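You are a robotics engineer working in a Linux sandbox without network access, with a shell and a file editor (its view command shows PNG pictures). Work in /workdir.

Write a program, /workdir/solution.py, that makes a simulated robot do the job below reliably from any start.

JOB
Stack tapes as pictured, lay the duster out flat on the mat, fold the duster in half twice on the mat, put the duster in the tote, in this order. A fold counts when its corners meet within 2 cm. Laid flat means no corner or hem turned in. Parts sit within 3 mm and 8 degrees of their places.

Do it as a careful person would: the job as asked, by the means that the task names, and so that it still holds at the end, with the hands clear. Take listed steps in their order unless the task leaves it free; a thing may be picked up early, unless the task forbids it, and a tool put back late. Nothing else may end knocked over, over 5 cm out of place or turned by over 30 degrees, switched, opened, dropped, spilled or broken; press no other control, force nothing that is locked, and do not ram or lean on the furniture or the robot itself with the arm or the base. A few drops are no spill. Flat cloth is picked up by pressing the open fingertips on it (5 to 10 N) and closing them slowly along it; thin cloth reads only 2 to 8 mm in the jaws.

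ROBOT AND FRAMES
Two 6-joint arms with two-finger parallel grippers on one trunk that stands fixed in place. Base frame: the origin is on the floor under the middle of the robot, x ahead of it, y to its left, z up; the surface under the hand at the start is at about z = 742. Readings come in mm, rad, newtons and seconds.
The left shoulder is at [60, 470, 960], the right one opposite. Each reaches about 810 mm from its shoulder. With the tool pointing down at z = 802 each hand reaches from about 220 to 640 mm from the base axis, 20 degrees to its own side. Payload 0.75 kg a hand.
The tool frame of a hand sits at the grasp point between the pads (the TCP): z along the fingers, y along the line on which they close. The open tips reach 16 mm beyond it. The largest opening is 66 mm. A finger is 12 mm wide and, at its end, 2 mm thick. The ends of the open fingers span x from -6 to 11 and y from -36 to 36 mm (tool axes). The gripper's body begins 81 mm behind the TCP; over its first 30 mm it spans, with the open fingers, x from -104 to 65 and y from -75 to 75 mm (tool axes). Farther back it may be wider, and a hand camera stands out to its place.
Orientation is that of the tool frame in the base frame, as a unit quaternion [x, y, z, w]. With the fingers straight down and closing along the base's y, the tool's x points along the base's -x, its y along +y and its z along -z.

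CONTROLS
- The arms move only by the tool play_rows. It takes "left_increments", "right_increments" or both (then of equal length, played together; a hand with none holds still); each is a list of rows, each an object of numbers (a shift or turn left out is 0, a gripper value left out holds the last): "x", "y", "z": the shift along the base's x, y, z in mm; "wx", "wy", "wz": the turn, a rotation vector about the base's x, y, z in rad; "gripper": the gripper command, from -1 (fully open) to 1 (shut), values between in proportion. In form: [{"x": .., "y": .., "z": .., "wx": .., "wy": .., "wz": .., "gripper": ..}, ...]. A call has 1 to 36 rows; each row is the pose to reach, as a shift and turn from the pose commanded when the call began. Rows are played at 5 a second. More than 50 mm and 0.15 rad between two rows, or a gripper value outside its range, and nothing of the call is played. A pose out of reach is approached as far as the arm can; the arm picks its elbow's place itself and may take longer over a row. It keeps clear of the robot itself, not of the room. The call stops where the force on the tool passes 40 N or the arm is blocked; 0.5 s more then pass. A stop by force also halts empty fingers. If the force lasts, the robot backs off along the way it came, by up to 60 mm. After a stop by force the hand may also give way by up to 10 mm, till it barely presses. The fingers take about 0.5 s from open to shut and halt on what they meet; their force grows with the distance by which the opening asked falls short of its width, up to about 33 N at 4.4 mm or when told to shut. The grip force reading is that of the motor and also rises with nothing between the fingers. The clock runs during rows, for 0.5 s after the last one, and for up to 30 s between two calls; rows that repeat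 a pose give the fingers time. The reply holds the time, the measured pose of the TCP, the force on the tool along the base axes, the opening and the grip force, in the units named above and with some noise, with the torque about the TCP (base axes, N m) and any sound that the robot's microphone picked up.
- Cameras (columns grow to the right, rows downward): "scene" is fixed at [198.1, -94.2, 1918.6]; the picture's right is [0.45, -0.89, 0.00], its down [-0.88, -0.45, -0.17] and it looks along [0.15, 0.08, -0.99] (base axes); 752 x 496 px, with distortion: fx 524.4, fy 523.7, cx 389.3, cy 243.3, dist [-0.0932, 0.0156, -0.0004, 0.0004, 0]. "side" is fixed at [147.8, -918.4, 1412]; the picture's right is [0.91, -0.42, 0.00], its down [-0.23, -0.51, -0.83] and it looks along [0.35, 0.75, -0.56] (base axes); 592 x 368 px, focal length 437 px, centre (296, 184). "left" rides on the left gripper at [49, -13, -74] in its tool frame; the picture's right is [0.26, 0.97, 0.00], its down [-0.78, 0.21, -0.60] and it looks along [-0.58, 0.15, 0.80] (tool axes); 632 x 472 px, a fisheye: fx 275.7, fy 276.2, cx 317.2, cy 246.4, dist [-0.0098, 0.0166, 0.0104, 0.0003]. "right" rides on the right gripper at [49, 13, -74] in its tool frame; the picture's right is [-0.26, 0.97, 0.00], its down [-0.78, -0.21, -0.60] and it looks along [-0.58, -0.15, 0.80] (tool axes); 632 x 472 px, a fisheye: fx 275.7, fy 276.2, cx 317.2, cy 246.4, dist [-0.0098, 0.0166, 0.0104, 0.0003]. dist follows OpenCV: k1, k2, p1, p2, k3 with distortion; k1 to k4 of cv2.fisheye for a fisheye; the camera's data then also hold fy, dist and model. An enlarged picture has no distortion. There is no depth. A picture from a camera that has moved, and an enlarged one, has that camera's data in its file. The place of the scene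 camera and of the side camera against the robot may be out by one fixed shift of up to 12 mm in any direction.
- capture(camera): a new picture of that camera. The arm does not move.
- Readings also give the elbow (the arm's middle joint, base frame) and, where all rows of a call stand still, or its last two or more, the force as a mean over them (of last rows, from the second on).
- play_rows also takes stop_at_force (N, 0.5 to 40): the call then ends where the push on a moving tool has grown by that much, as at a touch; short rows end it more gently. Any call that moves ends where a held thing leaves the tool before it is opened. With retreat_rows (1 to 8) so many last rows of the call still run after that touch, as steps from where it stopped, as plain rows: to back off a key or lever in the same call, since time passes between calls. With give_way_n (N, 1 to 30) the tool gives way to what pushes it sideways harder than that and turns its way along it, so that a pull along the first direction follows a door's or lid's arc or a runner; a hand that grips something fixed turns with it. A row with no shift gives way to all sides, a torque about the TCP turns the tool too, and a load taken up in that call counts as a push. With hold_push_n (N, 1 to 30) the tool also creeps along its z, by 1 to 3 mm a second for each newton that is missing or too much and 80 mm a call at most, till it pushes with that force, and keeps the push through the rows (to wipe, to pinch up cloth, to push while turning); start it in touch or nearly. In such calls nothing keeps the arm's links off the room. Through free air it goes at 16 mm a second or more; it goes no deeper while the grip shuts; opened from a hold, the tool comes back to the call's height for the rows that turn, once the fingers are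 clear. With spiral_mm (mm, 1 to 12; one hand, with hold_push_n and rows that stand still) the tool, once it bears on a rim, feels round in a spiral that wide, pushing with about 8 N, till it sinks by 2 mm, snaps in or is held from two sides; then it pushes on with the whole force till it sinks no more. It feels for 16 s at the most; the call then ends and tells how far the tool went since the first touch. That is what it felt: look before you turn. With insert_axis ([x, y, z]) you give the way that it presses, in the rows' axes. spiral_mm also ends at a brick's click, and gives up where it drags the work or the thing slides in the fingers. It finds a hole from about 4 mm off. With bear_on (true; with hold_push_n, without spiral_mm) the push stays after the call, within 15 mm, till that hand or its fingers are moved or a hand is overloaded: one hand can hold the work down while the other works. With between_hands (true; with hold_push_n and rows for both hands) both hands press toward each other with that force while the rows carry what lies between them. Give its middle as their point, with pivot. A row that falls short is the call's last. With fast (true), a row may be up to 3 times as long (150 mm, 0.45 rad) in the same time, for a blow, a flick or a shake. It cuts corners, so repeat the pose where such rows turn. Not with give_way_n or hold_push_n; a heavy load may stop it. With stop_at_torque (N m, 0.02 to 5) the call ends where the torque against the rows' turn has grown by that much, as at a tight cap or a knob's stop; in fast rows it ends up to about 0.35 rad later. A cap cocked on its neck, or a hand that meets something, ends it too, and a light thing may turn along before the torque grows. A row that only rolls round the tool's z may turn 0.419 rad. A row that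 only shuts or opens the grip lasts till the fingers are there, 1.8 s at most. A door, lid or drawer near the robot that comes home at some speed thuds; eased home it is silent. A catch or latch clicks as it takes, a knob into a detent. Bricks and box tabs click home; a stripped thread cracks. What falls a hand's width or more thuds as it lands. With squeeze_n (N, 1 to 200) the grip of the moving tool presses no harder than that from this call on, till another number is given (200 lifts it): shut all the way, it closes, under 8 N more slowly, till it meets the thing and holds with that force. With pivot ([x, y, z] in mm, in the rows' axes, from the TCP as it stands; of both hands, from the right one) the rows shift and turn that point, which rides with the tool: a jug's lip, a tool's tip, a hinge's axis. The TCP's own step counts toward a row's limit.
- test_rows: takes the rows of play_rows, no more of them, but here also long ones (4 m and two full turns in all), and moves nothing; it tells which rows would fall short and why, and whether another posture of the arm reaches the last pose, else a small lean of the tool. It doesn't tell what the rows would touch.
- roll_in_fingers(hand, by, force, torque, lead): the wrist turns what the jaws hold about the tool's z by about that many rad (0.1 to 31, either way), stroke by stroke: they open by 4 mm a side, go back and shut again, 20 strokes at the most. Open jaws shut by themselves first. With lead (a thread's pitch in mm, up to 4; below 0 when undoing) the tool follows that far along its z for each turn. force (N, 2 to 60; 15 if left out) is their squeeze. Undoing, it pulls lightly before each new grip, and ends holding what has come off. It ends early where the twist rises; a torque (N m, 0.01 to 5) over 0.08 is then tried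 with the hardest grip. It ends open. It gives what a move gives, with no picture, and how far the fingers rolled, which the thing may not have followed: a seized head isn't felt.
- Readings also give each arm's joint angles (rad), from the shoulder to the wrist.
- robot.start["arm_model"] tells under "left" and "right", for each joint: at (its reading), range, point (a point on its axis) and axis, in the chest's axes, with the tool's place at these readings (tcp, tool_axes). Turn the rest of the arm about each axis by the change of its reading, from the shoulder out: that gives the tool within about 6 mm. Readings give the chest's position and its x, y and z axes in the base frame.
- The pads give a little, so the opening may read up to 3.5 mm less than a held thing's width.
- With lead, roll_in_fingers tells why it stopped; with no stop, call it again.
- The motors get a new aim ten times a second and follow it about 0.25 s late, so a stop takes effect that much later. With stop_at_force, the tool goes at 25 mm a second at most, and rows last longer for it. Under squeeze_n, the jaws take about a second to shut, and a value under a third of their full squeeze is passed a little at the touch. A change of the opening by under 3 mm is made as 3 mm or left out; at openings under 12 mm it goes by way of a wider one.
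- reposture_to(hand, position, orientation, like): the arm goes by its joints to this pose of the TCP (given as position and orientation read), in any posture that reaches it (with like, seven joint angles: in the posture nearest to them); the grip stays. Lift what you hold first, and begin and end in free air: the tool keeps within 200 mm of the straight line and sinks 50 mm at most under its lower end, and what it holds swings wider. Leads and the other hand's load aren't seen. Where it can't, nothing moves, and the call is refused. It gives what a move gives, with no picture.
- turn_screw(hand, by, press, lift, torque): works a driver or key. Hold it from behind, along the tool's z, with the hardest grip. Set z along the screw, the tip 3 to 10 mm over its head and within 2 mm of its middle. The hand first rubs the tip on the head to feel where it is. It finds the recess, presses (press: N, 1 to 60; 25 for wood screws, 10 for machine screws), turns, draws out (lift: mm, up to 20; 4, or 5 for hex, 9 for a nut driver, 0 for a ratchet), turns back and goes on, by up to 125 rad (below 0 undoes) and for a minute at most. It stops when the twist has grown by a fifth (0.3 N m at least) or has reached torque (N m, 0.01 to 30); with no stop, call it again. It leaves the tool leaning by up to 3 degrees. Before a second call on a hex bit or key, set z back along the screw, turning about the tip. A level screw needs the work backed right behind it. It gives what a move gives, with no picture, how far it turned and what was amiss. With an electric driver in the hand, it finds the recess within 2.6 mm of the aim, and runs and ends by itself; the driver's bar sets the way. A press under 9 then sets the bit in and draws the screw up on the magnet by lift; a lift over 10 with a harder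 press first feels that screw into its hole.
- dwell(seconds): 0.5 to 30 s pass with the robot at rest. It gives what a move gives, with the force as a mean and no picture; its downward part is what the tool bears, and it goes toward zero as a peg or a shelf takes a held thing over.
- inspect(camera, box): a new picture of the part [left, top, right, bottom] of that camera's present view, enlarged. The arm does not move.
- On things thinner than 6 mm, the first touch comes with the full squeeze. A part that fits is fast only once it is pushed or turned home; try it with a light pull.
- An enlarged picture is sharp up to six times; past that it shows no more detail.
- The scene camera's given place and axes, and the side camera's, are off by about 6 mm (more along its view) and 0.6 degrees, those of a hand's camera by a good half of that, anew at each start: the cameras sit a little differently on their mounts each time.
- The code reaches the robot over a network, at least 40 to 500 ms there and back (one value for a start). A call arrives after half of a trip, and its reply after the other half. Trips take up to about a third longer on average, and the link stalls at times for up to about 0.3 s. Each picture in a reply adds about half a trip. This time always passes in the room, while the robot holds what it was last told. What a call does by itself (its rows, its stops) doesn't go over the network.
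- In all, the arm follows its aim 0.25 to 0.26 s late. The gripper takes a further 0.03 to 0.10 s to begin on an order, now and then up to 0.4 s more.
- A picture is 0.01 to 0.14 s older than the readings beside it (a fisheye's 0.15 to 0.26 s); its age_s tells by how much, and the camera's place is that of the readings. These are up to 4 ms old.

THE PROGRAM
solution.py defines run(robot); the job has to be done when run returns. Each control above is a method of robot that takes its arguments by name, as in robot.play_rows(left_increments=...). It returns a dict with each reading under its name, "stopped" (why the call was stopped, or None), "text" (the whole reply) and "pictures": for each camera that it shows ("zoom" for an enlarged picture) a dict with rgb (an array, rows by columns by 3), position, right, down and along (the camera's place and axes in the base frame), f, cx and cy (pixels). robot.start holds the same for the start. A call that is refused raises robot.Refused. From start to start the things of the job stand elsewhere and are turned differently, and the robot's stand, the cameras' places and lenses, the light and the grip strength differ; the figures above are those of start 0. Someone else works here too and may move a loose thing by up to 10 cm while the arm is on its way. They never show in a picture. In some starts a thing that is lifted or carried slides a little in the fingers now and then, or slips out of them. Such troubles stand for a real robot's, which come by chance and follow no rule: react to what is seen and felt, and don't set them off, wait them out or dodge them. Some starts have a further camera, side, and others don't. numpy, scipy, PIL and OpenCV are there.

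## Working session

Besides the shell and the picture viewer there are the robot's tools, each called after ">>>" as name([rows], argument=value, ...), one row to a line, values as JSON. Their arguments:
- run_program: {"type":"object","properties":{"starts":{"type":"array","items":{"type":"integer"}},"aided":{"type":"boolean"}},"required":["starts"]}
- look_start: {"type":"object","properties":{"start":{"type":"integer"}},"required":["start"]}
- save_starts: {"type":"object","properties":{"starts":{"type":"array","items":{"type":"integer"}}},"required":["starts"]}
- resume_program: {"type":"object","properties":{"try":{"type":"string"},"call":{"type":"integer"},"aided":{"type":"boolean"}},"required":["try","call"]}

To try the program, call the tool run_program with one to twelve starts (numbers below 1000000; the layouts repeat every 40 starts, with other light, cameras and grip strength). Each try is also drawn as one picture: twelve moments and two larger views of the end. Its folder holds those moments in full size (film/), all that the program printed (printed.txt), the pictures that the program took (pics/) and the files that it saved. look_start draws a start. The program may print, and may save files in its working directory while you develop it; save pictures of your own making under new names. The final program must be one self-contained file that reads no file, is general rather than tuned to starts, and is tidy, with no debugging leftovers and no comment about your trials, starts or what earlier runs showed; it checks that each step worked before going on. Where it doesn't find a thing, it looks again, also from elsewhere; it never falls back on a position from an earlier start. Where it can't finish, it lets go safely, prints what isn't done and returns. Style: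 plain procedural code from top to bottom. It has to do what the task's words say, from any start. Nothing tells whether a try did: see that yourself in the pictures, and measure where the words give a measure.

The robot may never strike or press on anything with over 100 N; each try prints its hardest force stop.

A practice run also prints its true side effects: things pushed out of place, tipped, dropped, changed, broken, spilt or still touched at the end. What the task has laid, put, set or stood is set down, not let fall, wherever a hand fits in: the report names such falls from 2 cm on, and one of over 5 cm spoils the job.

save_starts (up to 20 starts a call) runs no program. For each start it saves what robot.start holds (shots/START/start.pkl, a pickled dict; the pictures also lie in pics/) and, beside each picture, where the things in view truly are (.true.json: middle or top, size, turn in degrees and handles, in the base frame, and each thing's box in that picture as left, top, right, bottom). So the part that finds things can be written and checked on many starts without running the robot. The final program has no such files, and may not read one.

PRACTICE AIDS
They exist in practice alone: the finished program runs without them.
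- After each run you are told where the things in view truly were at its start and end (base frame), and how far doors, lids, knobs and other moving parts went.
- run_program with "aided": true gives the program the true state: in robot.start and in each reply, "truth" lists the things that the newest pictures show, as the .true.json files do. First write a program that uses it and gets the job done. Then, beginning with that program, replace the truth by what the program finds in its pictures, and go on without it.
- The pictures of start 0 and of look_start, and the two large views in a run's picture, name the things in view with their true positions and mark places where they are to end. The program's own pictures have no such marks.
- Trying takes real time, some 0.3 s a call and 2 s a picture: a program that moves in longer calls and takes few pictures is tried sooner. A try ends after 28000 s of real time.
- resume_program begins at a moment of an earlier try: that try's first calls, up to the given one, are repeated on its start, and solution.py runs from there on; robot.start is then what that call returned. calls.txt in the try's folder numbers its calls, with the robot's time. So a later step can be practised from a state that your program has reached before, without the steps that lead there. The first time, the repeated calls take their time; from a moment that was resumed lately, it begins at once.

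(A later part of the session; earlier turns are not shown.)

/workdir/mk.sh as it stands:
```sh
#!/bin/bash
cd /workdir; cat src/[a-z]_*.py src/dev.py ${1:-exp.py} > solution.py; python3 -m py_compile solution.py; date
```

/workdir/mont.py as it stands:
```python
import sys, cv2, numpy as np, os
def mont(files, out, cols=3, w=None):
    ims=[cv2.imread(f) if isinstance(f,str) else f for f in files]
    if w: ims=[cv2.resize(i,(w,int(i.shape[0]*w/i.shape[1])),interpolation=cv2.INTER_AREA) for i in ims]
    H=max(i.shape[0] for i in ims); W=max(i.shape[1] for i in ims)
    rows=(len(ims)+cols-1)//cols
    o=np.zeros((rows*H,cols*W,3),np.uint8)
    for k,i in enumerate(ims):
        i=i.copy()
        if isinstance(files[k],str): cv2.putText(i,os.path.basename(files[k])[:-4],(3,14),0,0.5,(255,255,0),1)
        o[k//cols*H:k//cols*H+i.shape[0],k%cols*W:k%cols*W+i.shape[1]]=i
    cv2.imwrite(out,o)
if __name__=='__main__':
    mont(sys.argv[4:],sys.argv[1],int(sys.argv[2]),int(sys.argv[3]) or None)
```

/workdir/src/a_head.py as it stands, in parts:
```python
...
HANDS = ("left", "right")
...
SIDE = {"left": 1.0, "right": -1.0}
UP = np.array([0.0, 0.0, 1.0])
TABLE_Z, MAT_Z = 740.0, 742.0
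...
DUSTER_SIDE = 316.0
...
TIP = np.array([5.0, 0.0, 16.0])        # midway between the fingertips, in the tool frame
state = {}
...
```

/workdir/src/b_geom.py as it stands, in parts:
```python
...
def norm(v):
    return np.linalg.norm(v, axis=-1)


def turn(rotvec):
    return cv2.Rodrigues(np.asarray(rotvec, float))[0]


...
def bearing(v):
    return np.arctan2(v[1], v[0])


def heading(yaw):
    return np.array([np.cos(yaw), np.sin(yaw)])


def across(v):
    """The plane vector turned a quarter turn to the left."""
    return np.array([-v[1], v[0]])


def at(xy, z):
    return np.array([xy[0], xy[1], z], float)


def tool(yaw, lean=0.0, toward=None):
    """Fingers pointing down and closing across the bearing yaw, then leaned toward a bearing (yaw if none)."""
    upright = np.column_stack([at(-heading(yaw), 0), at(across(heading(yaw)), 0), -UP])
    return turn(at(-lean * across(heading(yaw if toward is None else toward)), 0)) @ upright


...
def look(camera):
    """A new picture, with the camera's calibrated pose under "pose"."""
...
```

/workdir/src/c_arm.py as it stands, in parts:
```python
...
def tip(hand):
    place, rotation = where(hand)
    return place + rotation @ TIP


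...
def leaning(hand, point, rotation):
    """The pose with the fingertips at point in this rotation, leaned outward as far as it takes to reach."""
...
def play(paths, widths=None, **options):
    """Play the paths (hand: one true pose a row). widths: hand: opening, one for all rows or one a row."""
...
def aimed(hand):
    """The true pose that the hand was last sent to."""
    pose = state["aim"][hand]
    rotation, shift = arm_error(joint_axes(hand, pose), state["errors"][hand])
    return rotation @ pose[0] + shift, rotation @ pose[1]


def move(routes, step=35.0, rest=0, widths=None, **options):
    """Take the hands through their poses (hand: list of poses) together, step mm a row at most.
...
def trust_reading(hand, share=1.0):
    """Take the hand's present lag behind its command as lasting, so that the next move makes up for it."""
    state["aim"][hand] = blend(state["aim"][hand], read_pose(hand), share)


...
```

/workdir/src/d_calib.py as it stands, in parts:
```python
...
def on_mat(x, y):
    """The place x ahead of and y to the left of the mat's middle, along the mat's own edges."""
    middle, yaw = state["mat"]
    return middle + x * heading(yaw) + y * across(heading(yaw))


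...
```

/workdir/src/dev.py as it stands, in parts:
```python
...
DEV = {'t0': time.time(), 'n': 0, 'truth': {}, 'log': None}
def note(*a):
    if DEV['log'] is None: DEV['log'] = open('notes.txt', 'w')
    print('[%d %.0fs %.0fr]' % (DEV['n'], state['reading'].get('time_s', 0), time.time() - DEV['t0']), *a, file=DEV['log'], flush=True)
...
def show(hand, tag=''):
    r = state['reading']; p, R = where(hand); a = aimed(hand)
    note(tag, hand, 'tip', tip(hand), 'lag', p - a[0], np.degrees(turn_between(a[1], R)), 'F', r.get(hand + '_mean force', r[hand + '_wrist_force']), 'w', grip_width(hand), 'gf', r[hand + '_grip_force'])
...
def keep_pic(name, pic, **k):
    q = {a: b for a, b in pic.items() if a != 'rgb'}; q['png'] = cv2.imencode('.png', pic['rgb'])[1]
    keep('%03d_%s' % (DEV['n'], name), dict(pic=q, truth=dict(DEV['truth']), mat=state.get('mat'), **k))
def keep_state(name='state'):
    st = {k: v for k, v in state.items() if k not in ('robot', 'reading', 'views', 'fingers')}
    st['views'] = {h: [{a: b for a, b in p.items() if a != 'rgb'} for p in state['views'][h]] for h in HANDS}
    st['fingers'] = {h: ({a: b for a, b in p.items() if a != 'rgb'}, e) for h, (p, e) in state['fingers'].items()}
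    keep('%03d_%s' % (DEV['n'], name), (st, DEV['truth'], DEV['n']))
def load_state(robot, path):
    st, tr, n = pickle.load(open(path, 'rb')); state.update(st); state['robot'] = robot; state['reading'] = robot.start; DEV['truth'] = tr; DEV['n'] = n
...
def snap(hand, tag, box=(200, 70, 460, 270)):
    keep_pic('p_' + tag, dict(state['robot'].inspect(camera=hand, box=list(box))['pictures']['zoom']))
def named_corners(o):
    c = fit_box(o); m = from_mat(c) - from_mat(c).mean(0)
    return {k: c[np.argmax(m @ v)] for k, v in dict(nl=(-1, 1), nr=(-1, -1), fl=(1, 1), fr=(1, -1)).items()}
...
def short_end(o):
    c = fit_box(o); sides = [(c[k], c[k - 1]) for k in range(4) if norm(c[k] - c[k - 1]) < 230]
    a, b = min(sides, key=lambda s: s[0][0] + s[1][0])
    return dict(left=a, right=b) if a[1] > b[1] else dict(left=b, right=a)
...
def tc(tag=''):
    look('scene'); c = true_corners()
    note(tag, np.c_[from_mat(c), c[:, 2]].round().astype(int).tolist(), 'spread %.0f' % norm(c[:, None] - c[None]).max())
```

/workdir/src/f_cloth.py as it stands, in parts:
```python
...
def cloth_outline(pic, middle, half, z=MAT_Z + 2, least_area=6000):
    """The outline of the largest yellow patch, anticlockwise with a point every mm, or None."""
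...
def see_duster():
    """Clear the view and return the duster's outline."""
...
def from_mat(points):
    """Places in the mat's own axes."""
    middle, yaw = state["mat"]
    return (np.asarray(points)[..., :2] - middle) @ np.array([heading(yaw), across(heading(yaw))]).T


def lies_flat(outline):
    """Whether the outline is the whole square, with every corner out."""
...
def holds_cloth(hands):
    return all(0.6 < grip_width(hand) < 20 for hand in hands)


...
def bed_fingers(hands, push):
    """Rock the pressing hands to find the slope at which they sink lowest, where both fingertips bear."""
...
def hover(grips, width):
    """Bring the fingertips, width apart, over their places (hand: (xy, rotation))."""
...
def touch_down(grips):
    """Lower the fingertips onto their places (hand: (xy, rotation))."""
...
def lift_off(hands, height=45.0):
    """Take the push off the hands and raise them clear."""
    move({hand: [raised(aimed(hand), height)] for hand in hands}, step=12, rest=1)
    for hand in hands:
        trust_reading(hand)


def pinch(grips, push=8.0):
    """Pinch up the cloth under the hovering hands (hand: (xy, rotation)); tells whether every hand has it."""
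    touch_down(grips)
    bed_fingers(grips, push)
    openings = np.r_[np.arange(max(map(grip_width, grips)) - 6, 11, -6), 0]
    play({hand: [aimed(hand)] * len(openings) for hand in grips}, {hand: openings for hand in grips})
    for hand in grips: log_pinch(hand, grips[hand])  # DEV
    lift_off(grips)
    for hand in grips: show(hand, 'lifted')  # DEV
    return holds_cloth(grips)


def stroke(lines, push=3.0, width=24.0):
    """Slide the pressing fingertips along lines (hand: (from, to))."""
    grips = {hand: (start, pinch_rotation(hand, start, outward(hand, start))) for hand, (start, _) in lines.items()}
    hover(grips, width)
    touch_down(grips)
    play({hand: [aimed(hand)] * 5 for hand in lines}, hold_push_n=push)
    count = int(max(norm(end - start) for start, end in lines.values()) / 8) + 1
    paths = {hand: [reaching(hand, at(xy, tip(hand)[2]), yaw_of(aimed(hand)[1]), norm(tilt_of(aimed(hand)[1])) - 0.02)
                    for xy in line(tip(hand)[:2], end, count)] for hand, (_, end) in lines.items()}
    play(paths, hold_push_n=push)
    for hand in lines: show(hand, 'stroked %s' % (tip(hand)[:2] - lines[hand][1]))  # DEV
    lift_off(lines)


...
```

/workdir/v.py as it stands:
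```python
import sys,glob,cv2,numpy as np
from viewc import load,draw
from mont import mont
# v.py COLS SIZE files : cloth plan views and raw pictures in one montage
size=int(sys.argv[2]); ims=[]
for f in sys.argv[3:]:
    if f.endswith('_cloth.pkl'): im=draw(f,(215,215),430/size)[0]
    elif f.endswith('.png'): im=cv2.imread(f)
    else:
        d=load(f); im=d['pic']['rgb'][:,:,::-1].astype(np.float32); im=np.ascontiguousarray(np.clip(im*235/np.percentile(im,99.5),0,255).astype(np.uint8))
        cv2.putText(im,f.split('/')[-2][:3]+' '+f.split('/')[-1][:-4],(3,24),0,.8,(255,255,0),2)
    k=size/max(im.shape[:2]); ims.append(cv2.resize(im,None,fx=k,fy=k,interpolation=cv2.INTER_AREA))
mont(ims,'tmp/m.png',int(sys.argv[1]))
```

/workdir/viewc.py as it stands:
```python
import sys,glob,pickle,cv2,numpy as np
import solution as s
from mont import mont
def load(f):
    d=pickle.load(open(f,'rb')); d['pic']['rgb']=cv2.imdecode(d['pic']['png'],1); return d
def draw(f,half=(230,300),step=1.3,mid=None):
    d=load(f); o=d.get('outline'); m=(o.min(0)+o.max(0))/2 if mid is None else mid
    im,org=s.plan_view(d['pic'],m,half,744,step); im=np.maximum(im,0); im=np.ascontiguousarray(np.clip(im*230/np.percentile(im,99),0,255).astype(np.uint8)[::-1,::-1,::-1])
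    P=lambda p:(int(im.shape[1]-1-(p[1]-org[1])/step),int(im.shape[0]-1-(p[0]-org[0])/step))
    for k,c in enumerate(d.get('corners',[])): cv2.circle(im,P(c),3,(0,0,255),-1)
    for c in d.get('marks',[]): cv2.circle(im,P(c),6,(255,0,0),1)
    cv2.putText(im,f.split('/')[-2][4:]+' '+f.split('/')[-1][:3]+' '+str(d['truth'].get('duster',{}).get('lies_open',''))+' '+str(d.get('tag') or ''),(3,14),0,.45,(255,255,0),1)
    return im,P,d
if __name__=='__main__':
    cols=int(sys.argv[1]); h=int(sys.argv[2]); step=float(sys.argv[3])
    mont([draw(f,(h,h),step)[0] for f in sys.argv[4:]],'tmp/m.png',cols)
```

```bash
cd /workdir && python3 - <<'E'
p='src/f_cloth.py'; s=open(p).read()
a=s.index('def pinch(grips'); b=s.index('def stroke(')
s=s[:a]+'''def pinch_up(hands):
    """Close the pressing fingers slowly and lift; tells whether every hand has the cloth."""
    openings = np.r_[np.arange(max(map(grip_width, hands)) - 6, 11, -6), 0]
    play({hand: [aimed(hand)] * len(openings) for hand in hands}, {hand: openings for hand in hands})
    for hand in hands: show(hand, 'shut')  # DEV
    lift_off(hands)
    for hand in hands: show(hand, 'lifted')  # DEV
    return holds_cloth(hands)


'''+s[b:]
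open(p,'w').write(s)
E
cat > src/g_fold.py <<'E'
# ---------------------------------------------------------------- folding

def corner_in(pic, guess, out, side, z=MAT_Z + 3):
    """Where a picture shows the corner that is expected at guess, with edges facing out and side; or None."""
    outline = cloth_outline(pic, guess - 15 * (out + side), 70, z, 1000)
    if outline is None:
        return None
    local = (outline - guess) @ np.array([out, side]).T
    inside = local[local.sum(1).argmax()] - local
    edges = [local[(abs(inside[:, 1 - i] - 14) < 7) & (inside[:, i] < 25), i] for i in (0, 1)]
    if min(map(len, edges)) == 0:
        return None
    return guess + edges[0].max() * out + edges[1].max() * side


def hem_yaw(ends):
    """The bearing across a hem with these ends (hand: place), the left hand's end being on the left."""
    return bearing(ends["left"] - ends["right"]) - np.pi / 2


def see_corners(guesses, sense, tolerance):
    """Each hand looks at its corner of a hem that faces along its yaw (sense 1) or against it; the corners, or None."""
    way, corners = heading(hem_yaw(guesses)), {}
    for hand in HANDS:
        pic = look(hand)
        corners[hand] = corner_in(pic, guesses[hand], sense * way, SIDE[hand] * across(way))
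        keep_pic('p_' + hand, pic); note('corner', hand, None if corners[hand] is None else (corners[hand] - guesses[hand]) @ np.array([way, across(way)]).T)  # DEV
        if corners[hand] is None or norm(corners[hand] - guesses[hand]) > tolerance:
            return None
    return corners


def hem_rotation(hand, yaw):
    """The hand's rotation on a hem: closing across it, and leaning along it so that the wrists keep apart."""
    return tool(yaw - SIDE[hand] * np.pi / 2, state["hem"]["lean"])


def hem_points(corners, ahead):
    """Where the hands hold a hem with these corners, moved ahead along its yaw."""
    way = heading(hem_yaw(corners))
    return {hand: corners[hand] + ahead * way - SIDE[hand] * state["hem"]["inset"][hand] * across(way) for hand in HANDS}


def hem_at(middle, yaw):
    """The corners of the held hem when it has this middle and yaw."""
    return {hand: middle + SIDE[hand] * state["hem"]["length"] / 2 * across(heading(yaw)) for hand in HANDS}


def held_hem():
    """The middle of the held hem and the bearing across it."""
    tips, insets = {hand: tip(hand)[:2] for hand in HANDS}, state["hem"]["inset"]
    yaw = hem_yaw(tips)
    return (tips["left"] + tips["right"] + (insets["left"] - insets["right"]) * across(heading(yaw))) / 2, yaw


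def carry_hem(stops, step=18.0, rest=0):
    """Take the held hem through stops (corners, ahead, height); tells whether both hands still have it."""
    move({hand: [leaning(hand, at(hem_points(corners, ahead)[hand], MAT_Z + height), hem_rotation(hand, hem_yaw(corners)))
                 for corners, ahead, height in stops] for hand in HANDS}, step, rest)
    return holds_cloth(HANDS)


def take_hem(corners, insets, lean):
    """Take the hem between these corners (hand: xy), the outer fingers sweeping it up from the mat."""
    state["hem"] = dict(inset=insets, lean=lean, length=norm(corners["left"] - corners["right"]) - 4)

    def grips():
        return {hand: (xy, hem_rotation(hand, hem_yaw(corners))) for hand, xy in hem_points(corners, DEV.get('deep', 15)).items()}

    hover(grips(), DEV.get('width', 44))
    corners = see_corners(corners, -1, 15)
    if corners is None:
        return False
    touch_down(grips())
    bed_fingers(HANDS, 8)
    keep_state('bed')  # DEV
    corners = see_corners(corners, -1, 15) or corners
    way = heading(hem_yaw(corners))
    state["hem"]["inset"] = {hand: SIDE[hand] * (corners[hand] - tip(hand)[:2]) @ across(way) for hand in HANDS}
    note('hold', {h: (round(float((tip(h)[:2] - corners[h]) @ way), 1), round(float(state['hem']['inset'][h]), 1)) for h in HANDS})  # DEV
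    return pinch_up(HANDS)


def lay_on(guesses, sense):
    """Bring the held hem down on the one whose corners lie near guesses, moving along its yaw (sense 1) or against it."""
    if not carry_hem([(guesses, -90 * sense, 78)], rest=2):
        return False
    corners = see_corners(guesses, sense, 60)
    keep_state('mid')  # DEV
    tab = DEV.get('tab', 18)
    for distance, height in ((tab + 28, 42), (tab + 11, 25), (tab, 15)):
        for hand in HANDS:
            trust_reading(hand)
        carry_hem([(corners, -distance * sense, height)], 12, 1)
    for hand in HANDS: show(hand, 'low %s' % ((tip(hand) - at(hem_points(corners, -tab * sense)[hand], MAT_Z + 15)) @ turn(hem_yaw(corners) * UP))); snap(hand, 'low' + hand)  # DEV
    keep_state('low')  # DEV
    held = holds_cloth(HANDS)
    release()
    return held


def drape(middle, yaw):
    """Hang the cloth up by the held hem and lay it down doubled over, as an oblong round middle."""
    start, start_yaw = held_hem()
    free, half = DUSTER_SIDE - 16, DUSTER_SIDE / 2
    goal = middle - half / 2 * heading(yaw)
    corners = hem_at(goal, yaw)
    rise = [(hem_at(start + share ** 2 * (goal - start), start_yaw + share ** 2 * (yaw - start_yaw)), -8 * share, (free + 25) * min(1, 1.3 * share))
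            for share in np.linspace(0.15, 1, 7)]
    carry_hem(rise, 30, 5)
    for hand in HANDS: show(hand, 'top'); trust_reading(hand, 0.5)  # DEV
    carry_hem([(corners, -8, free + 3), (corners, 32, free - 15), (corners, 67, free - 35), (corners, half + 20, free - half)])
    for hand in HANDS: trust_reading(hand, 0.5)  # DEV
    return lay_on(corners, -1)


def flip(far):
    """Draw the oblong by its held end until the other end lies at far, then turn the held end over onto it."""
    start, yaw = held_hem()
    corners = hem_at(far, yaw)
    carry_hem([(corners, ((start - far) @ heading(yaw) - 196) / 2, 115), (corners, -196, 170)], rest=1)
    for hand in HANDS: trust_reading(hand, 0.5)  # DEV
    carry_hem([(corners, -165, 145)])
    return lay_on(corners, 1)


def release(hands=HANDS, width=30.0):
    """Open the fingers slowly and draw the hands back, up and apart."""
    steps = np.linspace(14, width, 3)
    play({hand: [aimed(hand)] * len(steps) for hand in hands}, {hand: steps for hand in hands})
    routes = {}
    for hand in hands:
        place, rotation = aimed(hand)
        point = place + rotation @ TIP
        routes[hand] = [leaning(hand, point + 45 * UP, rotation), leaning(hand, point + at(-130 * rotation[:2, 2], 110), rotation)]
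    move(routes, 20)
E
cat > exp.py <<'E'
@guarded
def run(robot):
    load_state(robot, '/workdir/runs/022_start0/248_state.pkl')
    c = named_corners(see_duster())
    if not take_hem(dict(left=c['nl'], right=c['nr']), dict(left=36, right=36), 0.0): return release()
    drape(on_mat(-5, 55), np.radians(85))
    o = see_duster(); lies_flat(o)
    ok = take_hem(short_end(o), dict(left=10, right=30), 0.56)
    note(ok); tc('held')
    for h in HANDS: snap(h, h, (230, 110, 430, 260))
    keep_state('held')
    mid, yaw = held_hem()
    if ok: flip(mid + (25 - from_mat(mid)[0]) / np.cos(yaw) * heading(yaw))
    else: release()
    o = see_duster(); lies_flat(o); tc()
E
./mk.sh
```

```text
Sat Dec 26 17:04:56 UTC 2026
```

>>> resume_program(try="022_start0", call=248, aided=true)

```text
start 0: the program ran to its end; ended at 507 s after 66 calls; force stops 1, the hardest at 40 N; side effects: none; picture: runs/035_start0/film.png
truly, at the start (base frame, mm): black tape roll middle [372.0, 129.0, 749.0], turned 34.0 degrees; red tape roll middle [277.0, 145.0, 749.0], turned 92.0 degrees; green tape roll middle [330.0, 399.0, 749.0], turned 91.0 degrees; yellow tape roll middle [356.0, 279.0, 749.0], turned -162.0 degrees; duster middle [538.0, 201.0, 758.0], its own corners [[592.0, 240.0, 741.0], [631.0, 174.0, 754.0], [463.0, 193.0, 741.0], [465.0, 296.0, 741.0]], 26% lying open; mat top [418.0, -118.0, 742.0], turned -90.0 degrees; tote top [463.0, -453.0, 744.0], turned -90.0 degrees
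truly, at the end (base frame, mm): black tape roll middle [303.0, -454.0, 753.0], turned -43.0 degrees; red tape roll middle [302.0, -454.0, 772.0], turned 24.0 degrees; green tape roll middle [303.0, -453.0, 791.0], turned -19.0 degrees; yellow tape roll middle [303.0, -452.0, 810.0], turned 106.0 degrees; duster middle [399.0, -23.0, 752.0], its own corners [[442.0, -86.0, 745.0], [468.0, -87.0, 743.0], [364.0, 34.0, 773.0], [469.0, -86.0, 759.0]], 25% lying open; mat top [418.0, -118.0, 742.0], turned -90.0 degrees; tote top [463.0, -453.0, 744.0], turned -90.0 degrees; tote middle [418.0, -453.0, 782.0], turned -90.0 degrees; wire hank middle [295.0, -931.0, 753.0], turned 90.0 degrees
```

```bash
cd /workdir && d=runs/035_start0; grep -v -e '  got' $d/notes.txt | sed 's/ lag .* w / w /' | cut -c1-170; python3 v.py 6 270 $(ls $d/*_{p_*,cloth}.pkl | sort | sed -n '4,5p;8,10p;13,30p')
```

```text
[250 403s 466r] cloth open 0.98 0.98 [[-142, -141, 743], [162, -139, 750], [152, 168, 743], [-158, 166, 743]]
[252 408s 470r] corner left [ 0.8 -5.2]
[253 408s 471r] corner right [2.3 0.8]
[256 412s 474r] near [ 1.1 -3.   3. ] left tip [278.2   5.2 745. ] w 43.6 gf 0.1
[256 412s 474r] near [-0.   0.1  3.5] right tip [ 282.9 -233.8  745.5] w 43.9 gf 0.0
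[259 416s 485r] bed {'left': ([3.2, -3.1, 1.8], 744.42, 745.73), 'right': ([3.4, -3.2, -1.5], 746.83, 745.56)}
[262 419s 491r] corner left [0.9 0. ]
[263 419s 492r] corner right [ 2.8 -0.6]
[263 419s 492r] hold {'left': (15.6, 41.1), 'right': (14.3, 38.9)}
[264 422s 502r] shut left tip [284.4   2.8 744.3] w 10.4 gf 31.2
[264 422s 502r] shut right tip [ 290.6 -230.9  745.3] w 10.4 gf 31.6
[265 424s 507r] lifted left tip [274.8   7.9 770.5] w 3.2 gf 8.5
[265 424s 507r] lifted right tip [ 282.2 -230.8  780.4] w 6.8 gf 20.4
[266 430s 521r] top left tip [ 295.  -147.8 1076.4] w 3.2 gf 9.2
[266 430s 521r] top right tip [ 525.9 -162.  1068.2] w 2.5 gf 32.7
[269 436s 539r] corner left [ 38.2 -17.7]
[270 436s 540r] corner right [ 47.3 -10.9]
[273 441s 551r] low [-0.8 -4.7  6.1] left tip [317.8 -81.1 763.1] w 3.2 gf 9.0
[274 441s 552r] low [-1.1  0.4 -3.5] right tip [541.9 -94.4 753.5] w 2.5 gf 32.8
[277 448s 572r] stopped: stopped in row 6 (right hand): the force on the tool passed its limit at 40 N (the readings are from after the stop); the commanded pose is now t
[280 457s 578r] cloth open 0.44 0.45 [[149, 3, 745], [158, 12, 743], [-150, 32, 743], [-131, 30, 745]]
[280 457s 578r] flat? open 0.440 sides [316.3 142.4 305.9 147.4] gaps [15.2 10.2  3.8  0.7] stray 11.9 at [[-157.0, 152.0], [-144.0, 10.0], [161.0, 8.0], [159.0, 155.0]]
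[282 462s 582r] corner left [ -0.5 -14.7]
[283 462s 583r] corner right [-2.1  8.4]
[286 465s 588r] near [-0.3 -3.7  5.6] left tip [278.9   3.3 747.6] w 43.9 gf 0.2
[286 465s 588r] near [1.3 2.9 6. ] right tip [286.3 -69.2 748. ] w 43.9 gf 0.0
[289 469s 597r] bed {'left': ([2.8, -2.1, 2.2], 746.58, 747.99), 'right': ([3.8, -3.1, -1.5], 749.59, 748.2)}
[292 472s 604r] corner left [ 8.3 -6.2]
[293 472s 605r] corner right [2.3 2.4]
[293 472s 605r] hold {'left': (11.0, 10.9), 'right': (14.9, 33.6)}
[294 479s 625r] shut left tip [286.8   0.2 746.8] w 3.2 gf 32.7
[294 479s 625r] shut right tip [292.7 -67.  748.7] w 4.0 gf 11.9
[295 481s 630r] lifted left tip [278.9   5.6 774.1] w 2.9 gf 33.3
[295 481s 630r] lifted right tip [283.1 -70.5 778.1] w 2.5 gf 6.9
[295 481s 630r] True
[296 481s 631r] held [[132, 14, 744], [155, 17, 743], [-158, 23, 743], [-135, 12, 780]] spread 313
[302 487s 649r] corner left [46.1 -6.5]
[303 487s 651r] corner right [25.8 12.8]
[306 493s 664r] low [ 1.8 -1.3  1. ] left tip [469.9  19.9 758. ] w 2.9 gf 32.5
[307 493s 665r] low [ 1.6 -1.7 -0.1] right tip [460.8 -56.2 756.9] w 2.5 gf 7.2
[313 506s 689r] cloth open 0.24 0.25 [[24, 32, 745], [50, 31, 743], [-54, 152, 773], [51, 32, 759]]
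[313 506s 689r] flat? open 0.240 sides [150.3 159.2 154.2 169.5] gaps [ 9.9 16.5  8.1  4.7] stray 19.0 at [[-92.0, 20.0], [67.0, 9.0], [80.0, 163.0], [-90.0, 170.0]]
[314 506s 690r]  [[24, 32, 745], [50, 31, 743], [-54, 152, 773], [51, 32, 759]] spread 162
```

View /workdir/tmp/m.png

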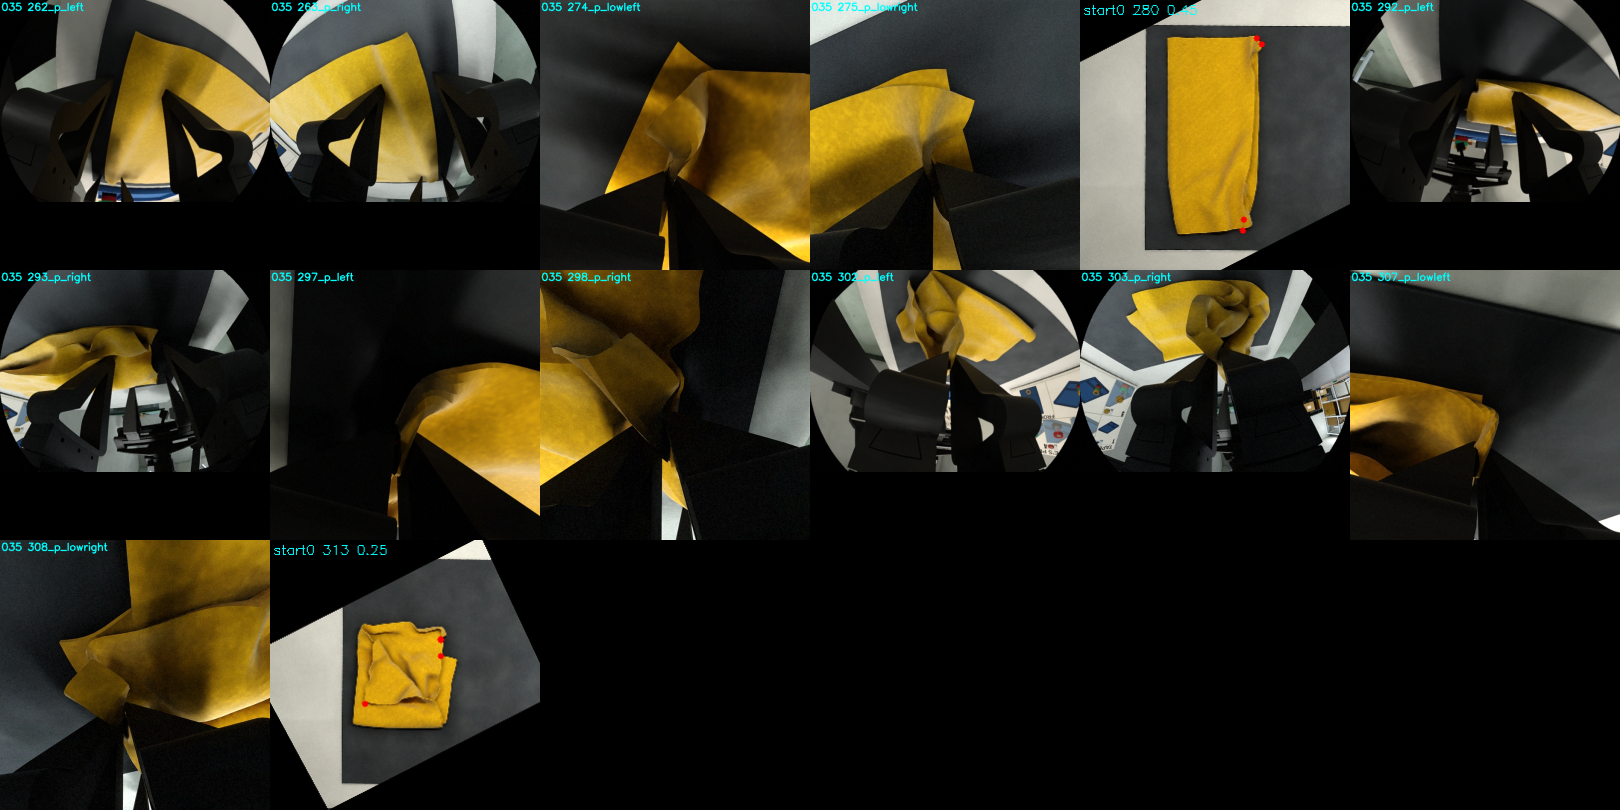

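```bash
cd /workdir; ls; wc -l src/*; cat src/a_head.py src/b_geom.py src/c_arm.py
```

```text
__pycache__
an1.py
an2.py
an3.py
an4.py
an5.py
an6.py
e2.py
exp.py
lib0.py
mk.sh
mont.py
pics
r.sh
runs
shots
solution.py
src
start0
t1.py
t2.py
t3.py
t4.py
t5.py
t6.py
tmp
v.py
viewc.py
vis0.py
vp.py
   35 src/a_head.py
  173 src/b_geom.py
  214 src/c_arm.py
  186 src/d_calib.py
   85 src/dev.py
  350 src/e_tapes.py
  436 src/f_cloth.py
  136 src/g_fold.py
 1615 total
"""Stack four tape rolls on the tote's peg, spread the duster, fold it twice and put it in the tote.

Lengths are mm, angles rad. A pose is a pair (position, rotation matrix). The mat is the common
reference: the scene camera and both arms are calibrated against its edges, and all places below
are in that frame unless they are called "read" (as the motors report them).
"""
import cv2
import numpy as np
from scipy.ndimage import gaussian_filter1d, map_coordinates, minimum_filter1d
from scipy.optimize import least_squares, minimize
from scipy.spatial.transform import Rotation

HANDS = ("left", "right")
OTHER = {"left": "right", "right": "left"}
SIDE = {"left": 1.0, "right": -1.0}
UP = np.array([0.0, 0.0, 1.0])

TABLE_Z, MAT_Z = 740.0, 742.0
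MAT_HALF = np.array([180.0, 190.0])
TOTE_HALF, TOTE_FLOOR_Z, TOTE_RIM_Z = np.array([160.0, 115.0]), 744.0, 765.0
PEG_OFFSET, PEG_TOP_Z, PEG_TOP_RADIUS = 116.0, 824.0, 11.3
TAPE_ORDER = ("black", "red", "green", "yellow")        # from the bottom up, as the leaflet pictures it
TAPE_RADIUS, TAPE_HEIGHT, CORE_RADIUS = 29.0, 19.0, 17.6
DUSTER_SIDE = 316.0
UPPER_ARM, FOREARM, WRIST_TO_TCP = 305.9, 300.0, 199.7
OPENING = 66.0
TIP = np.array([5.0, 0.0, 16.0])        # midway between the fingertips, in the tool frame

state = {}


class Unfinished(Exception):
    """A step cannot be completed."""


# ---------------------------------------------------------------- geometry

def unit(v):
    v = np.asarray(v, float)
    return v / np.maximum(np.linalg.norm(v, axis=-1, keepdims=True), 1e-9)


def norm(v):
    return np.linalg.norm(v, axis=-1)


def turn(rotvec):
    return cv2.Rodrigues(np.asarray(rotvec, float))[0]


def turn_between(start, end):
    return Rotation.from_matrix(end @ start.T).as_rotvec()


def wrap(angle, period=2 * np.pi):
    return (angle + period / 2) % period - period / 2


def bearing(v):
    return np.arctan2(v[1], v[0])


def heading(yaw):
    return np.array([np.cos(yaw), np.sin(yaw)])


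def across(v):
    """The plane vector turned a quarter turn to the left."""
    return np.array([-v[1], v[0]])


def at(xy, z):
    return np.array([xy[0], xy[1], z], float)


def tool(yaw, lean=0.0, toward=None):
    """Fingers pointing down and closing across the bearing yaw, then leaned toward a bearing (yaw if none)."""
    upright = np.column_stack([at(-heading(yaw), 0), at(across(heading(yaw)), 0), -UP])
    return turn(at(-lean * across(heading(yaw if toward is None else toward)), 0)) @ upright


def tilt_of(rotation):
    """The rotation vector by which a tool leans from pointing straight down."""
    axis = np.cross(-UP, rotation[:, 2])
    return unit(axis) * np.arctan2(norm(axis), -rotation[2, 2])


def yaw_of(rotation):
    """The yaw of a tool rotation once its lean is taken out."""
    return bearing(-(turn(-tilt_of(rotation)) @ rotation)[:2, 0])


def tip_pose(point, rotation):
    """The tool pose that has its fingertips at point."""
    return np.asarray(point, float) - rotation @ TIP, rotation


def line(start, end, count):
    return list(np.linspace(start, end, count + 1)[1:])


def blend(start, end, share):
    return (start[0] + share * (end[0] - start[0]),
            turn(share * turn_between(start[1], end[1])) @ start[1])


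# ---------------------------------------------------------------- cameras

def given_pose(pic):
    u, _, v = np.linalg.svd(np.column_stack([pic["right"], pic["down"], pic["along"]]))
    return np.array(pic["position"], float), u @ v


def project(pic, points, pose=None):
    """Pixels at which points appear."""
    place, axes = pose or pic["pose"]
    x, y, z = ((np.atleast_2d(points) - place) @ axes).T
    if pic.get("model") == "fisheye":
        radius = np.maximum(np.hypot(x, y), 1e-9)
        angle = np.arctan2(radius, z)
        scale = angle * np.polyval(np.r_[pic["dist"][::-1], 1], angle ** 2) / radius
        x, y = x * scale, y * scale
    else:
        x, y = x / np.maximum(z, 1), y / np.maximum(z, 1)
        if "dist" in pic:
            k1, k2, p1, p2, k3 = pic["dist"]
            r2 = np.minimum(x * x + y * y, 2.0)
            scale = 1 + r2 * (k1 + r2 * (k2 + r2 * k3))
            x, y = (x * scale + 2 * p1 * x * y + p2 * (r2 + 2 * x * x),
                    y * scale + 2 * p2 * x * y + p1 * (r2 + 2 * y * y))
    return np.column_stack([pic["f"] * x + pic["cx"], pic.get("fy", pic["f"]) * y + pic["cy"]])


def sample(image, pixels):
    """Values of a one-channel image at pixels (..., 2); NaN outside it."""
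    return map_coordinates(image, [pixels[..., 1], pixels[..., 0]], order=1, cval=np.nan)


def smooth(image, sigma):
    return cv2.GaussianBlur(image.astype(np.float32), (0, 0), sigma)


def plan_view(pic, middle, half, z, step):
    """The picture redrawn on the level z: rows run along x, columns along y, step mm a pixel.

    Returns the colours (negative where the picture ends) and the place of pixel (0, 0)."""
    half = np.broadcast_to(half, 2)
    origin = np.asarray(middle, float)[:2] - half
    x, y = np.meshgrid(*[origin[i] + step * np.arange(int(2 * half[i] / step) + 1) for i in (0, 1)], indexing="ij")
    pixels = project(pic, np.column_stack([x.ravel(), y.ravel(), np.full(x.size, z)]))
    pixels = pixels.reshape(*x.shape, 2).astype(np.float32)
    colours = cv2.remap(pic["rgb"].astype(np.float32), pixels, None, cv2.INTER_LINEAR, borderValue=(-1, -1, -1))
    return colours, origin


def edge_normals(pic, points, tangents, outward, pose):
    """Pixels of points on an edge and the picture's unit normals there, pointing outward."""
    pixels = project(pic, points, pose)
    along = unit(project(pic, points + 0.1 * tangents, pose) - pixels)
    normals = np.column_stack([along[:, 1], -along[:, 0]])
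    sense = np.sign(((project(pic, points + 0.1 * outward, pose) - pixels) * normals).sum(1))
    return pixels, normals * sense[:, None]


def strongest_steps(pixels, normals, width, strength):
    """Where, within width pixels along each normal, strength(lines of pixels) peaks, and how high."""
    offsets = np.arange(-width - 3, width + 3.01, 0.5)
    score = np.nan_to_num(strength(pixels[:, None] + offsets[None, :, None] * normals[:, None]))
    best = np.clip(score.argmax(1), 1, score.shape[1] - 2)
    before, peak, after = (score[np.arange(len(best)), best + i] for i in (-1, 0, 1))
    shift = np.clip(0.5 * (before - after) / np.minimum(before - 2 * peak + after, -1e-6), -1, 1)
    return pixels + (offsets[6:-6][best] + 0.5 * shift)[:, None] * normals, peak


def rise(values):
    """The growth over one pixel along the lines that strongest_steps samples."""
    return values[:, 7:-5] - values[:, 5:-7]


def edge_misfit(pic, edge, pose):
    points, pixels, normals = edge
    return ((project(pic, points, pose) - pixels) * normals).sum(1)


def look(camera):
    """A new picture, with the camera's calibrated pose under "pose"."""
    pic = dict(state["robot"].capture(camera=camera)["pictures"][camera])
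    if camera in HANDS:
        pic["given"], pic["read"] = given_pose(pic), read_pose(camera)
        pic["joints"] = joint_axes(camera, pic["read"])
        pic["pose"] = hand_camera_pose(pic, state["errors"][camera])
    else:
        pic["pose"] = state.get("scene_pose") or given_pose(pic)
    return pic


def look_closely(middle, radius):
    """An enlarged scene picture of all that lies within radius of the point middle."""
    scene = state["scene"]
    ring = [middle + at(radius * heading(a), 0) for a in np.linspace(0, 2 * np.pi, 16)]
    pixels = project(scene, np.array(ring))
    size = scene["rgb"].shape[1::-1]
    box = np.r_[np.clip(pixels.min(0), 0, size), np.clip(pixels.max(0), 0, size)]
    pic = dict(state["robot"].inspect(camera="scene", box=[int(v) for v in box])["pictures"]["zoom"])
    pic["pose"] = state["scene_pose"]
    return pic


# ---------------------------------------------------------------- the arms

def read_pose(hand):
    reading = state["reading"]
    return (np.array(reading[hand + "_position"], float),
            Rotation.from_quat(reading[hand + "_orientation"]).as_matrix())


def grip_width(hand):
    return state["reading"][hand + "_grip_width"]


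def upper_arm_angles(hand, pose):
    """Wrist place from the shoulder and the upper arm's angle over the level, elbow up."""
    wrist = pose[0] - WRIST_TO_TCP * pose[1][:, 2] - state["shoulder"][hand]
    span = norm(wrist)
    bend = np.arccos(np.clip((UPPER_ARM ** 2 + span ** 2 - FOREARM ** 2) / (2 * UPPER_ARM * span), -1, 1))
    return wrist, np.arcsin(wrist[2] / span) + bend


def joint_axes(hand, pose):
    """A point on each joint's axis and the axis, from the shoulder out."""
    shoulder = state["shoulder"][hand]
    wrist, slope = upper_arm_angles(hand, pose)
    out = unit(wrist[:2])
    level = at(across(out), 0)
    elbow = UPPER_ARM * at(np.cos(slope) * out, np.sin(slope))
    forearm = unit(wrist - elbow)
    pitch = unit(np.cross(forearm, pose[1][:, 2]) + 0.01 * level)
    return [(shoulder, UP), (shoulder, level), (shoulder + elbow, level), (shoulder + wrist, forearm),
            (shoulder + wrist, pitch * np.sign(pitch @ level)), (shoulder + wrist, pose[1][:, 2])]


def arm_error(joints, errors):
    """The rigid move (rotation, shift) from where the hand is read to where it is.

    errors: six joint offsets, the turn and shift of the arm's foot, the shift and turn of the camera."""
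    rotation, shift = np.eye(3), np.zeros(3)
    turns = [(point, axis * angle) for (point, axis), angle in zip(joints, errors[:6])]
    for point, rotvec in turns[::-1] + [(joints[0][0], errors[6:9])]:
        step = turn(rotvec)
        rotation, shift = step @ rotation, step @ (shift - point) + point
    return rotation, shift + errors[9:12]


def mounted(pose, errors):
    return pose[0] + pose[1] @ errors[12:15], pose[1] @ turn(errors[15:18])


def hand_camera_pose(pic, errors):
    rotation, shift = arm_error(pic["joints"], errors)
    place, axes = mounted(pic["given"], errors)
    return rotation @ place + shift, rotation @ axes


def where(hand):
    """The hand's true pose."""
    pose = read_pose(hand)
    rotation, shift = arm_error(joint_axes(hand, pose), state["errors"][hand])
    return rotation @ pose[0] + shift, rotation @ pose[1]


def tip(hand):
    place, rotation = where(hand)
    return place + rotation @ TIP


def as_read(hand, pose):
    """What the motors read when the hand is truly at pose."""
    guess = pose
    for _ in range(2):
        rotation, shift = arm_error(joint_axes(hand, guess), state["errors"][hand])
        guess = rotation.T @ (pose[0] - shift), rotation.T @ pose[1]
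    return guess


def in_reach(hand, pose, spare=0.0):
    wrist, slope = upper_arm_angles(hand, as_read(hand, pose))
    return 170 < norm(wrist[:2]) and norm(wrist) < 588 - spare and slope > 0.19


def outward(hand, point):
    """The bearing of point from the hand's shoulder."""
    return bearing(np.asarray(point)[:2] - state["shoulder"][hand][:2])


def least_lean(hand, point, yaw, toward=None, most=0.8, spare=0.0):
    """The smallest lean with which the fingertips reach point, or None."""
    for lean in np.arange(0, most + 0.01, 0.04):
        if in_reach(hand, tip_pose(point, tool(yaw, lean, toward)), spare):
            return lean
    return None


def leaning(hand, point, rotation):
    """The pose with the fingertips at point in this rotation, leaned outward as far as it takes to reach."""
    axis = at(-across(heading(outward(hand, point))), 0)
    for lean in np.arange(0, 1.3, 0.04):
        pose = tip_pose(point, turn(lean * axis) @ rotation)
        if in_reach(hand, pose, 4):
            break
    return pose


def reaching(hand, point, yaw=None, lean=0.0):
    """The pose with the fingertips at point that leans outward by lean, or by as much more as it takes."""
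    toward = outward(hand, point)
    return leaning(hand, point, tool(toward if yaw is None else yaw, lean, toward))


# ---------------------------------------------------------------- moving

def grip_value(width):
    return float(np.clip(1 - 2 * width / OPENING, -1, 1))


def play(paths, widths=None, **options):
    """Play the paths (hand: one true pose a row). widths: hand: opening, one for all rows or one a row."""
    count = len(next(iter(paths.values())))
    rows = []
    for index in range(count):
        last = rows[-1][1] if rows else state["aim"]
        poses = {hand: as_read(hand, path[index]) for hand, path in paths.items()}
        parts = 1 + int(max(max(norm(poses[hand][0] - last[hand][0]) / 49, norm(turn_between(last[hand][1], poses[hand][1])) / 0.147)
                            for hand in paths))
        rows += [(index, {hand: blend(last[hand], poses[hand], (part + 1) / parts) for hand in paths}) for part in range(parts)]
    for first in range(0, len(rows), 36):
        arguments = {hand + "_increments": [] for hand in paths}
        for index, poses in rows[first:first + 36]:
            for hand, pose in poses.items():
                place, rotation = state["aim"][hand]
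                row = dict(zip(("x", "y", "z", "wx", "wy", "wz"), np.r_[pose[0] - place, turn_between(rotation, pose[1])].tolist()))
                if widths and hand in widths:
                    row["gripper"] = grip_value(np.broadcast_to(widths[hand], count)[index])
                arguments[hand + "_increments"].append(row)
        state["reading"] = state["robot"].play_rows(**arguments, **options)
        stopped = state["reading"]["stopped"] or "out of reach" in state["reading"]["text"]
        for hand in paths:
            state["aim"][hand] = read_pose(hand) if stopped or "hold_push_n" in options else poses[hand]
        if stopped:
            return False
    return True


def aimed(hand):
    """The true pose that the hand was last sent to."""
    pose = state["aim"][hand]
    rotation, shift = arm_error(joint_axes(hand, pose), state["errors"][hand])
    return rotation @ pose[0] + shift, rotation @ pose[1]


def move(routes, step=35.0, rest=0, widths=None, **options):
    """Take the hands through their poses (hand: list of poses) together, step mm a row at most.

    The wrist turns the way that keeps it off its end stops."""
    def spelled_out(hand, pose):
        ahead = outward(hand, pose[0])
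        return np.r_[pose[0], tilt_of(pose[1]), ahead + wrap(yaw_of(pose[1]) - ahead)]

    paths = {hand: [spelled_out(hand, aimed(hand))] for hand in routes}
    for leg in range(max(len(route) for route in routes.values())):
        ends = {hand: spelled_out(hand, route[min(leg, len(route) - 1)]) for hand, route in routes.items()}
        ways = [ends[hand] - paths[hand][-1] for hand in routes]
        count = int(max(max(norm(way[:3]) / step, norm(way[3:]) / 0.12) for way in ways)) + 1
        for hand in routes:
            paths[hand] += line(paths[hand][-1], ends[hand], count)
    return play({hand: [(row[:3], turn(row[3:6]) @ tool(row[6])) for row in path[1:] + path[-1:] * rest]
                 for hand, path in paths.items()}, widths, **options)


def trust_reading(hand, share=1.0):
    """Take the hand's present lag behind its command as lasting, so that the next move makes up for it."""
    state["aim"][hand] = blend(state["aim"][hand], read_pose(hand), share)


def settle(poses, tolerance=1.5, height_tolerance=4.0, tries=4):
    """Correct the hands (hand: pose) until friction leaves them close to these poses."""
    for _ in range(tries):
        off = {hand: where(hand)[0] - pose[0] for hand, pose in poses.items()}
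        late = [hand for hand in poses if norm(off[hand][:2]) > tolerance or abs(off[hand][2]) > height_tolerance]
        if not late:
            break
        for hand in late:
            trust_reading(hand)
        move({hand: [poses[hand]] for hand in late}, rest=1)


def set_grip(widths, rows=2, **options):
    return play({hand: [aimed(hand)] * rows for hand in widths}, widths, **options)


def raised(pose, height):
    return pose[0] + height * UP, pose[1]


def parked(hand):
    """A pose beside the work, out of the scene camera's way."""
    return np.array([300.0, 540.0 * SIDE[hand] - 40, 1000.0]), tool(0.0)


def park(hands=HANDS):
    routes = {}
    for hand in hands:
        place, rotation = aimed(hand)
        if norm(place - parked(hand)[0]) > 40:
            over = place + rotation @ TIP
            clear = reaching(hand, at(over, max(over[2], 890)), yaw_of(rotation))
            routes[hand] = [clear, parked(hand)]
    if routes:
        move(routes, step=45, widths={hand: OPENING for hand in routes})
        for hand in routes:
            trust_reading(hand, 0.7)
```

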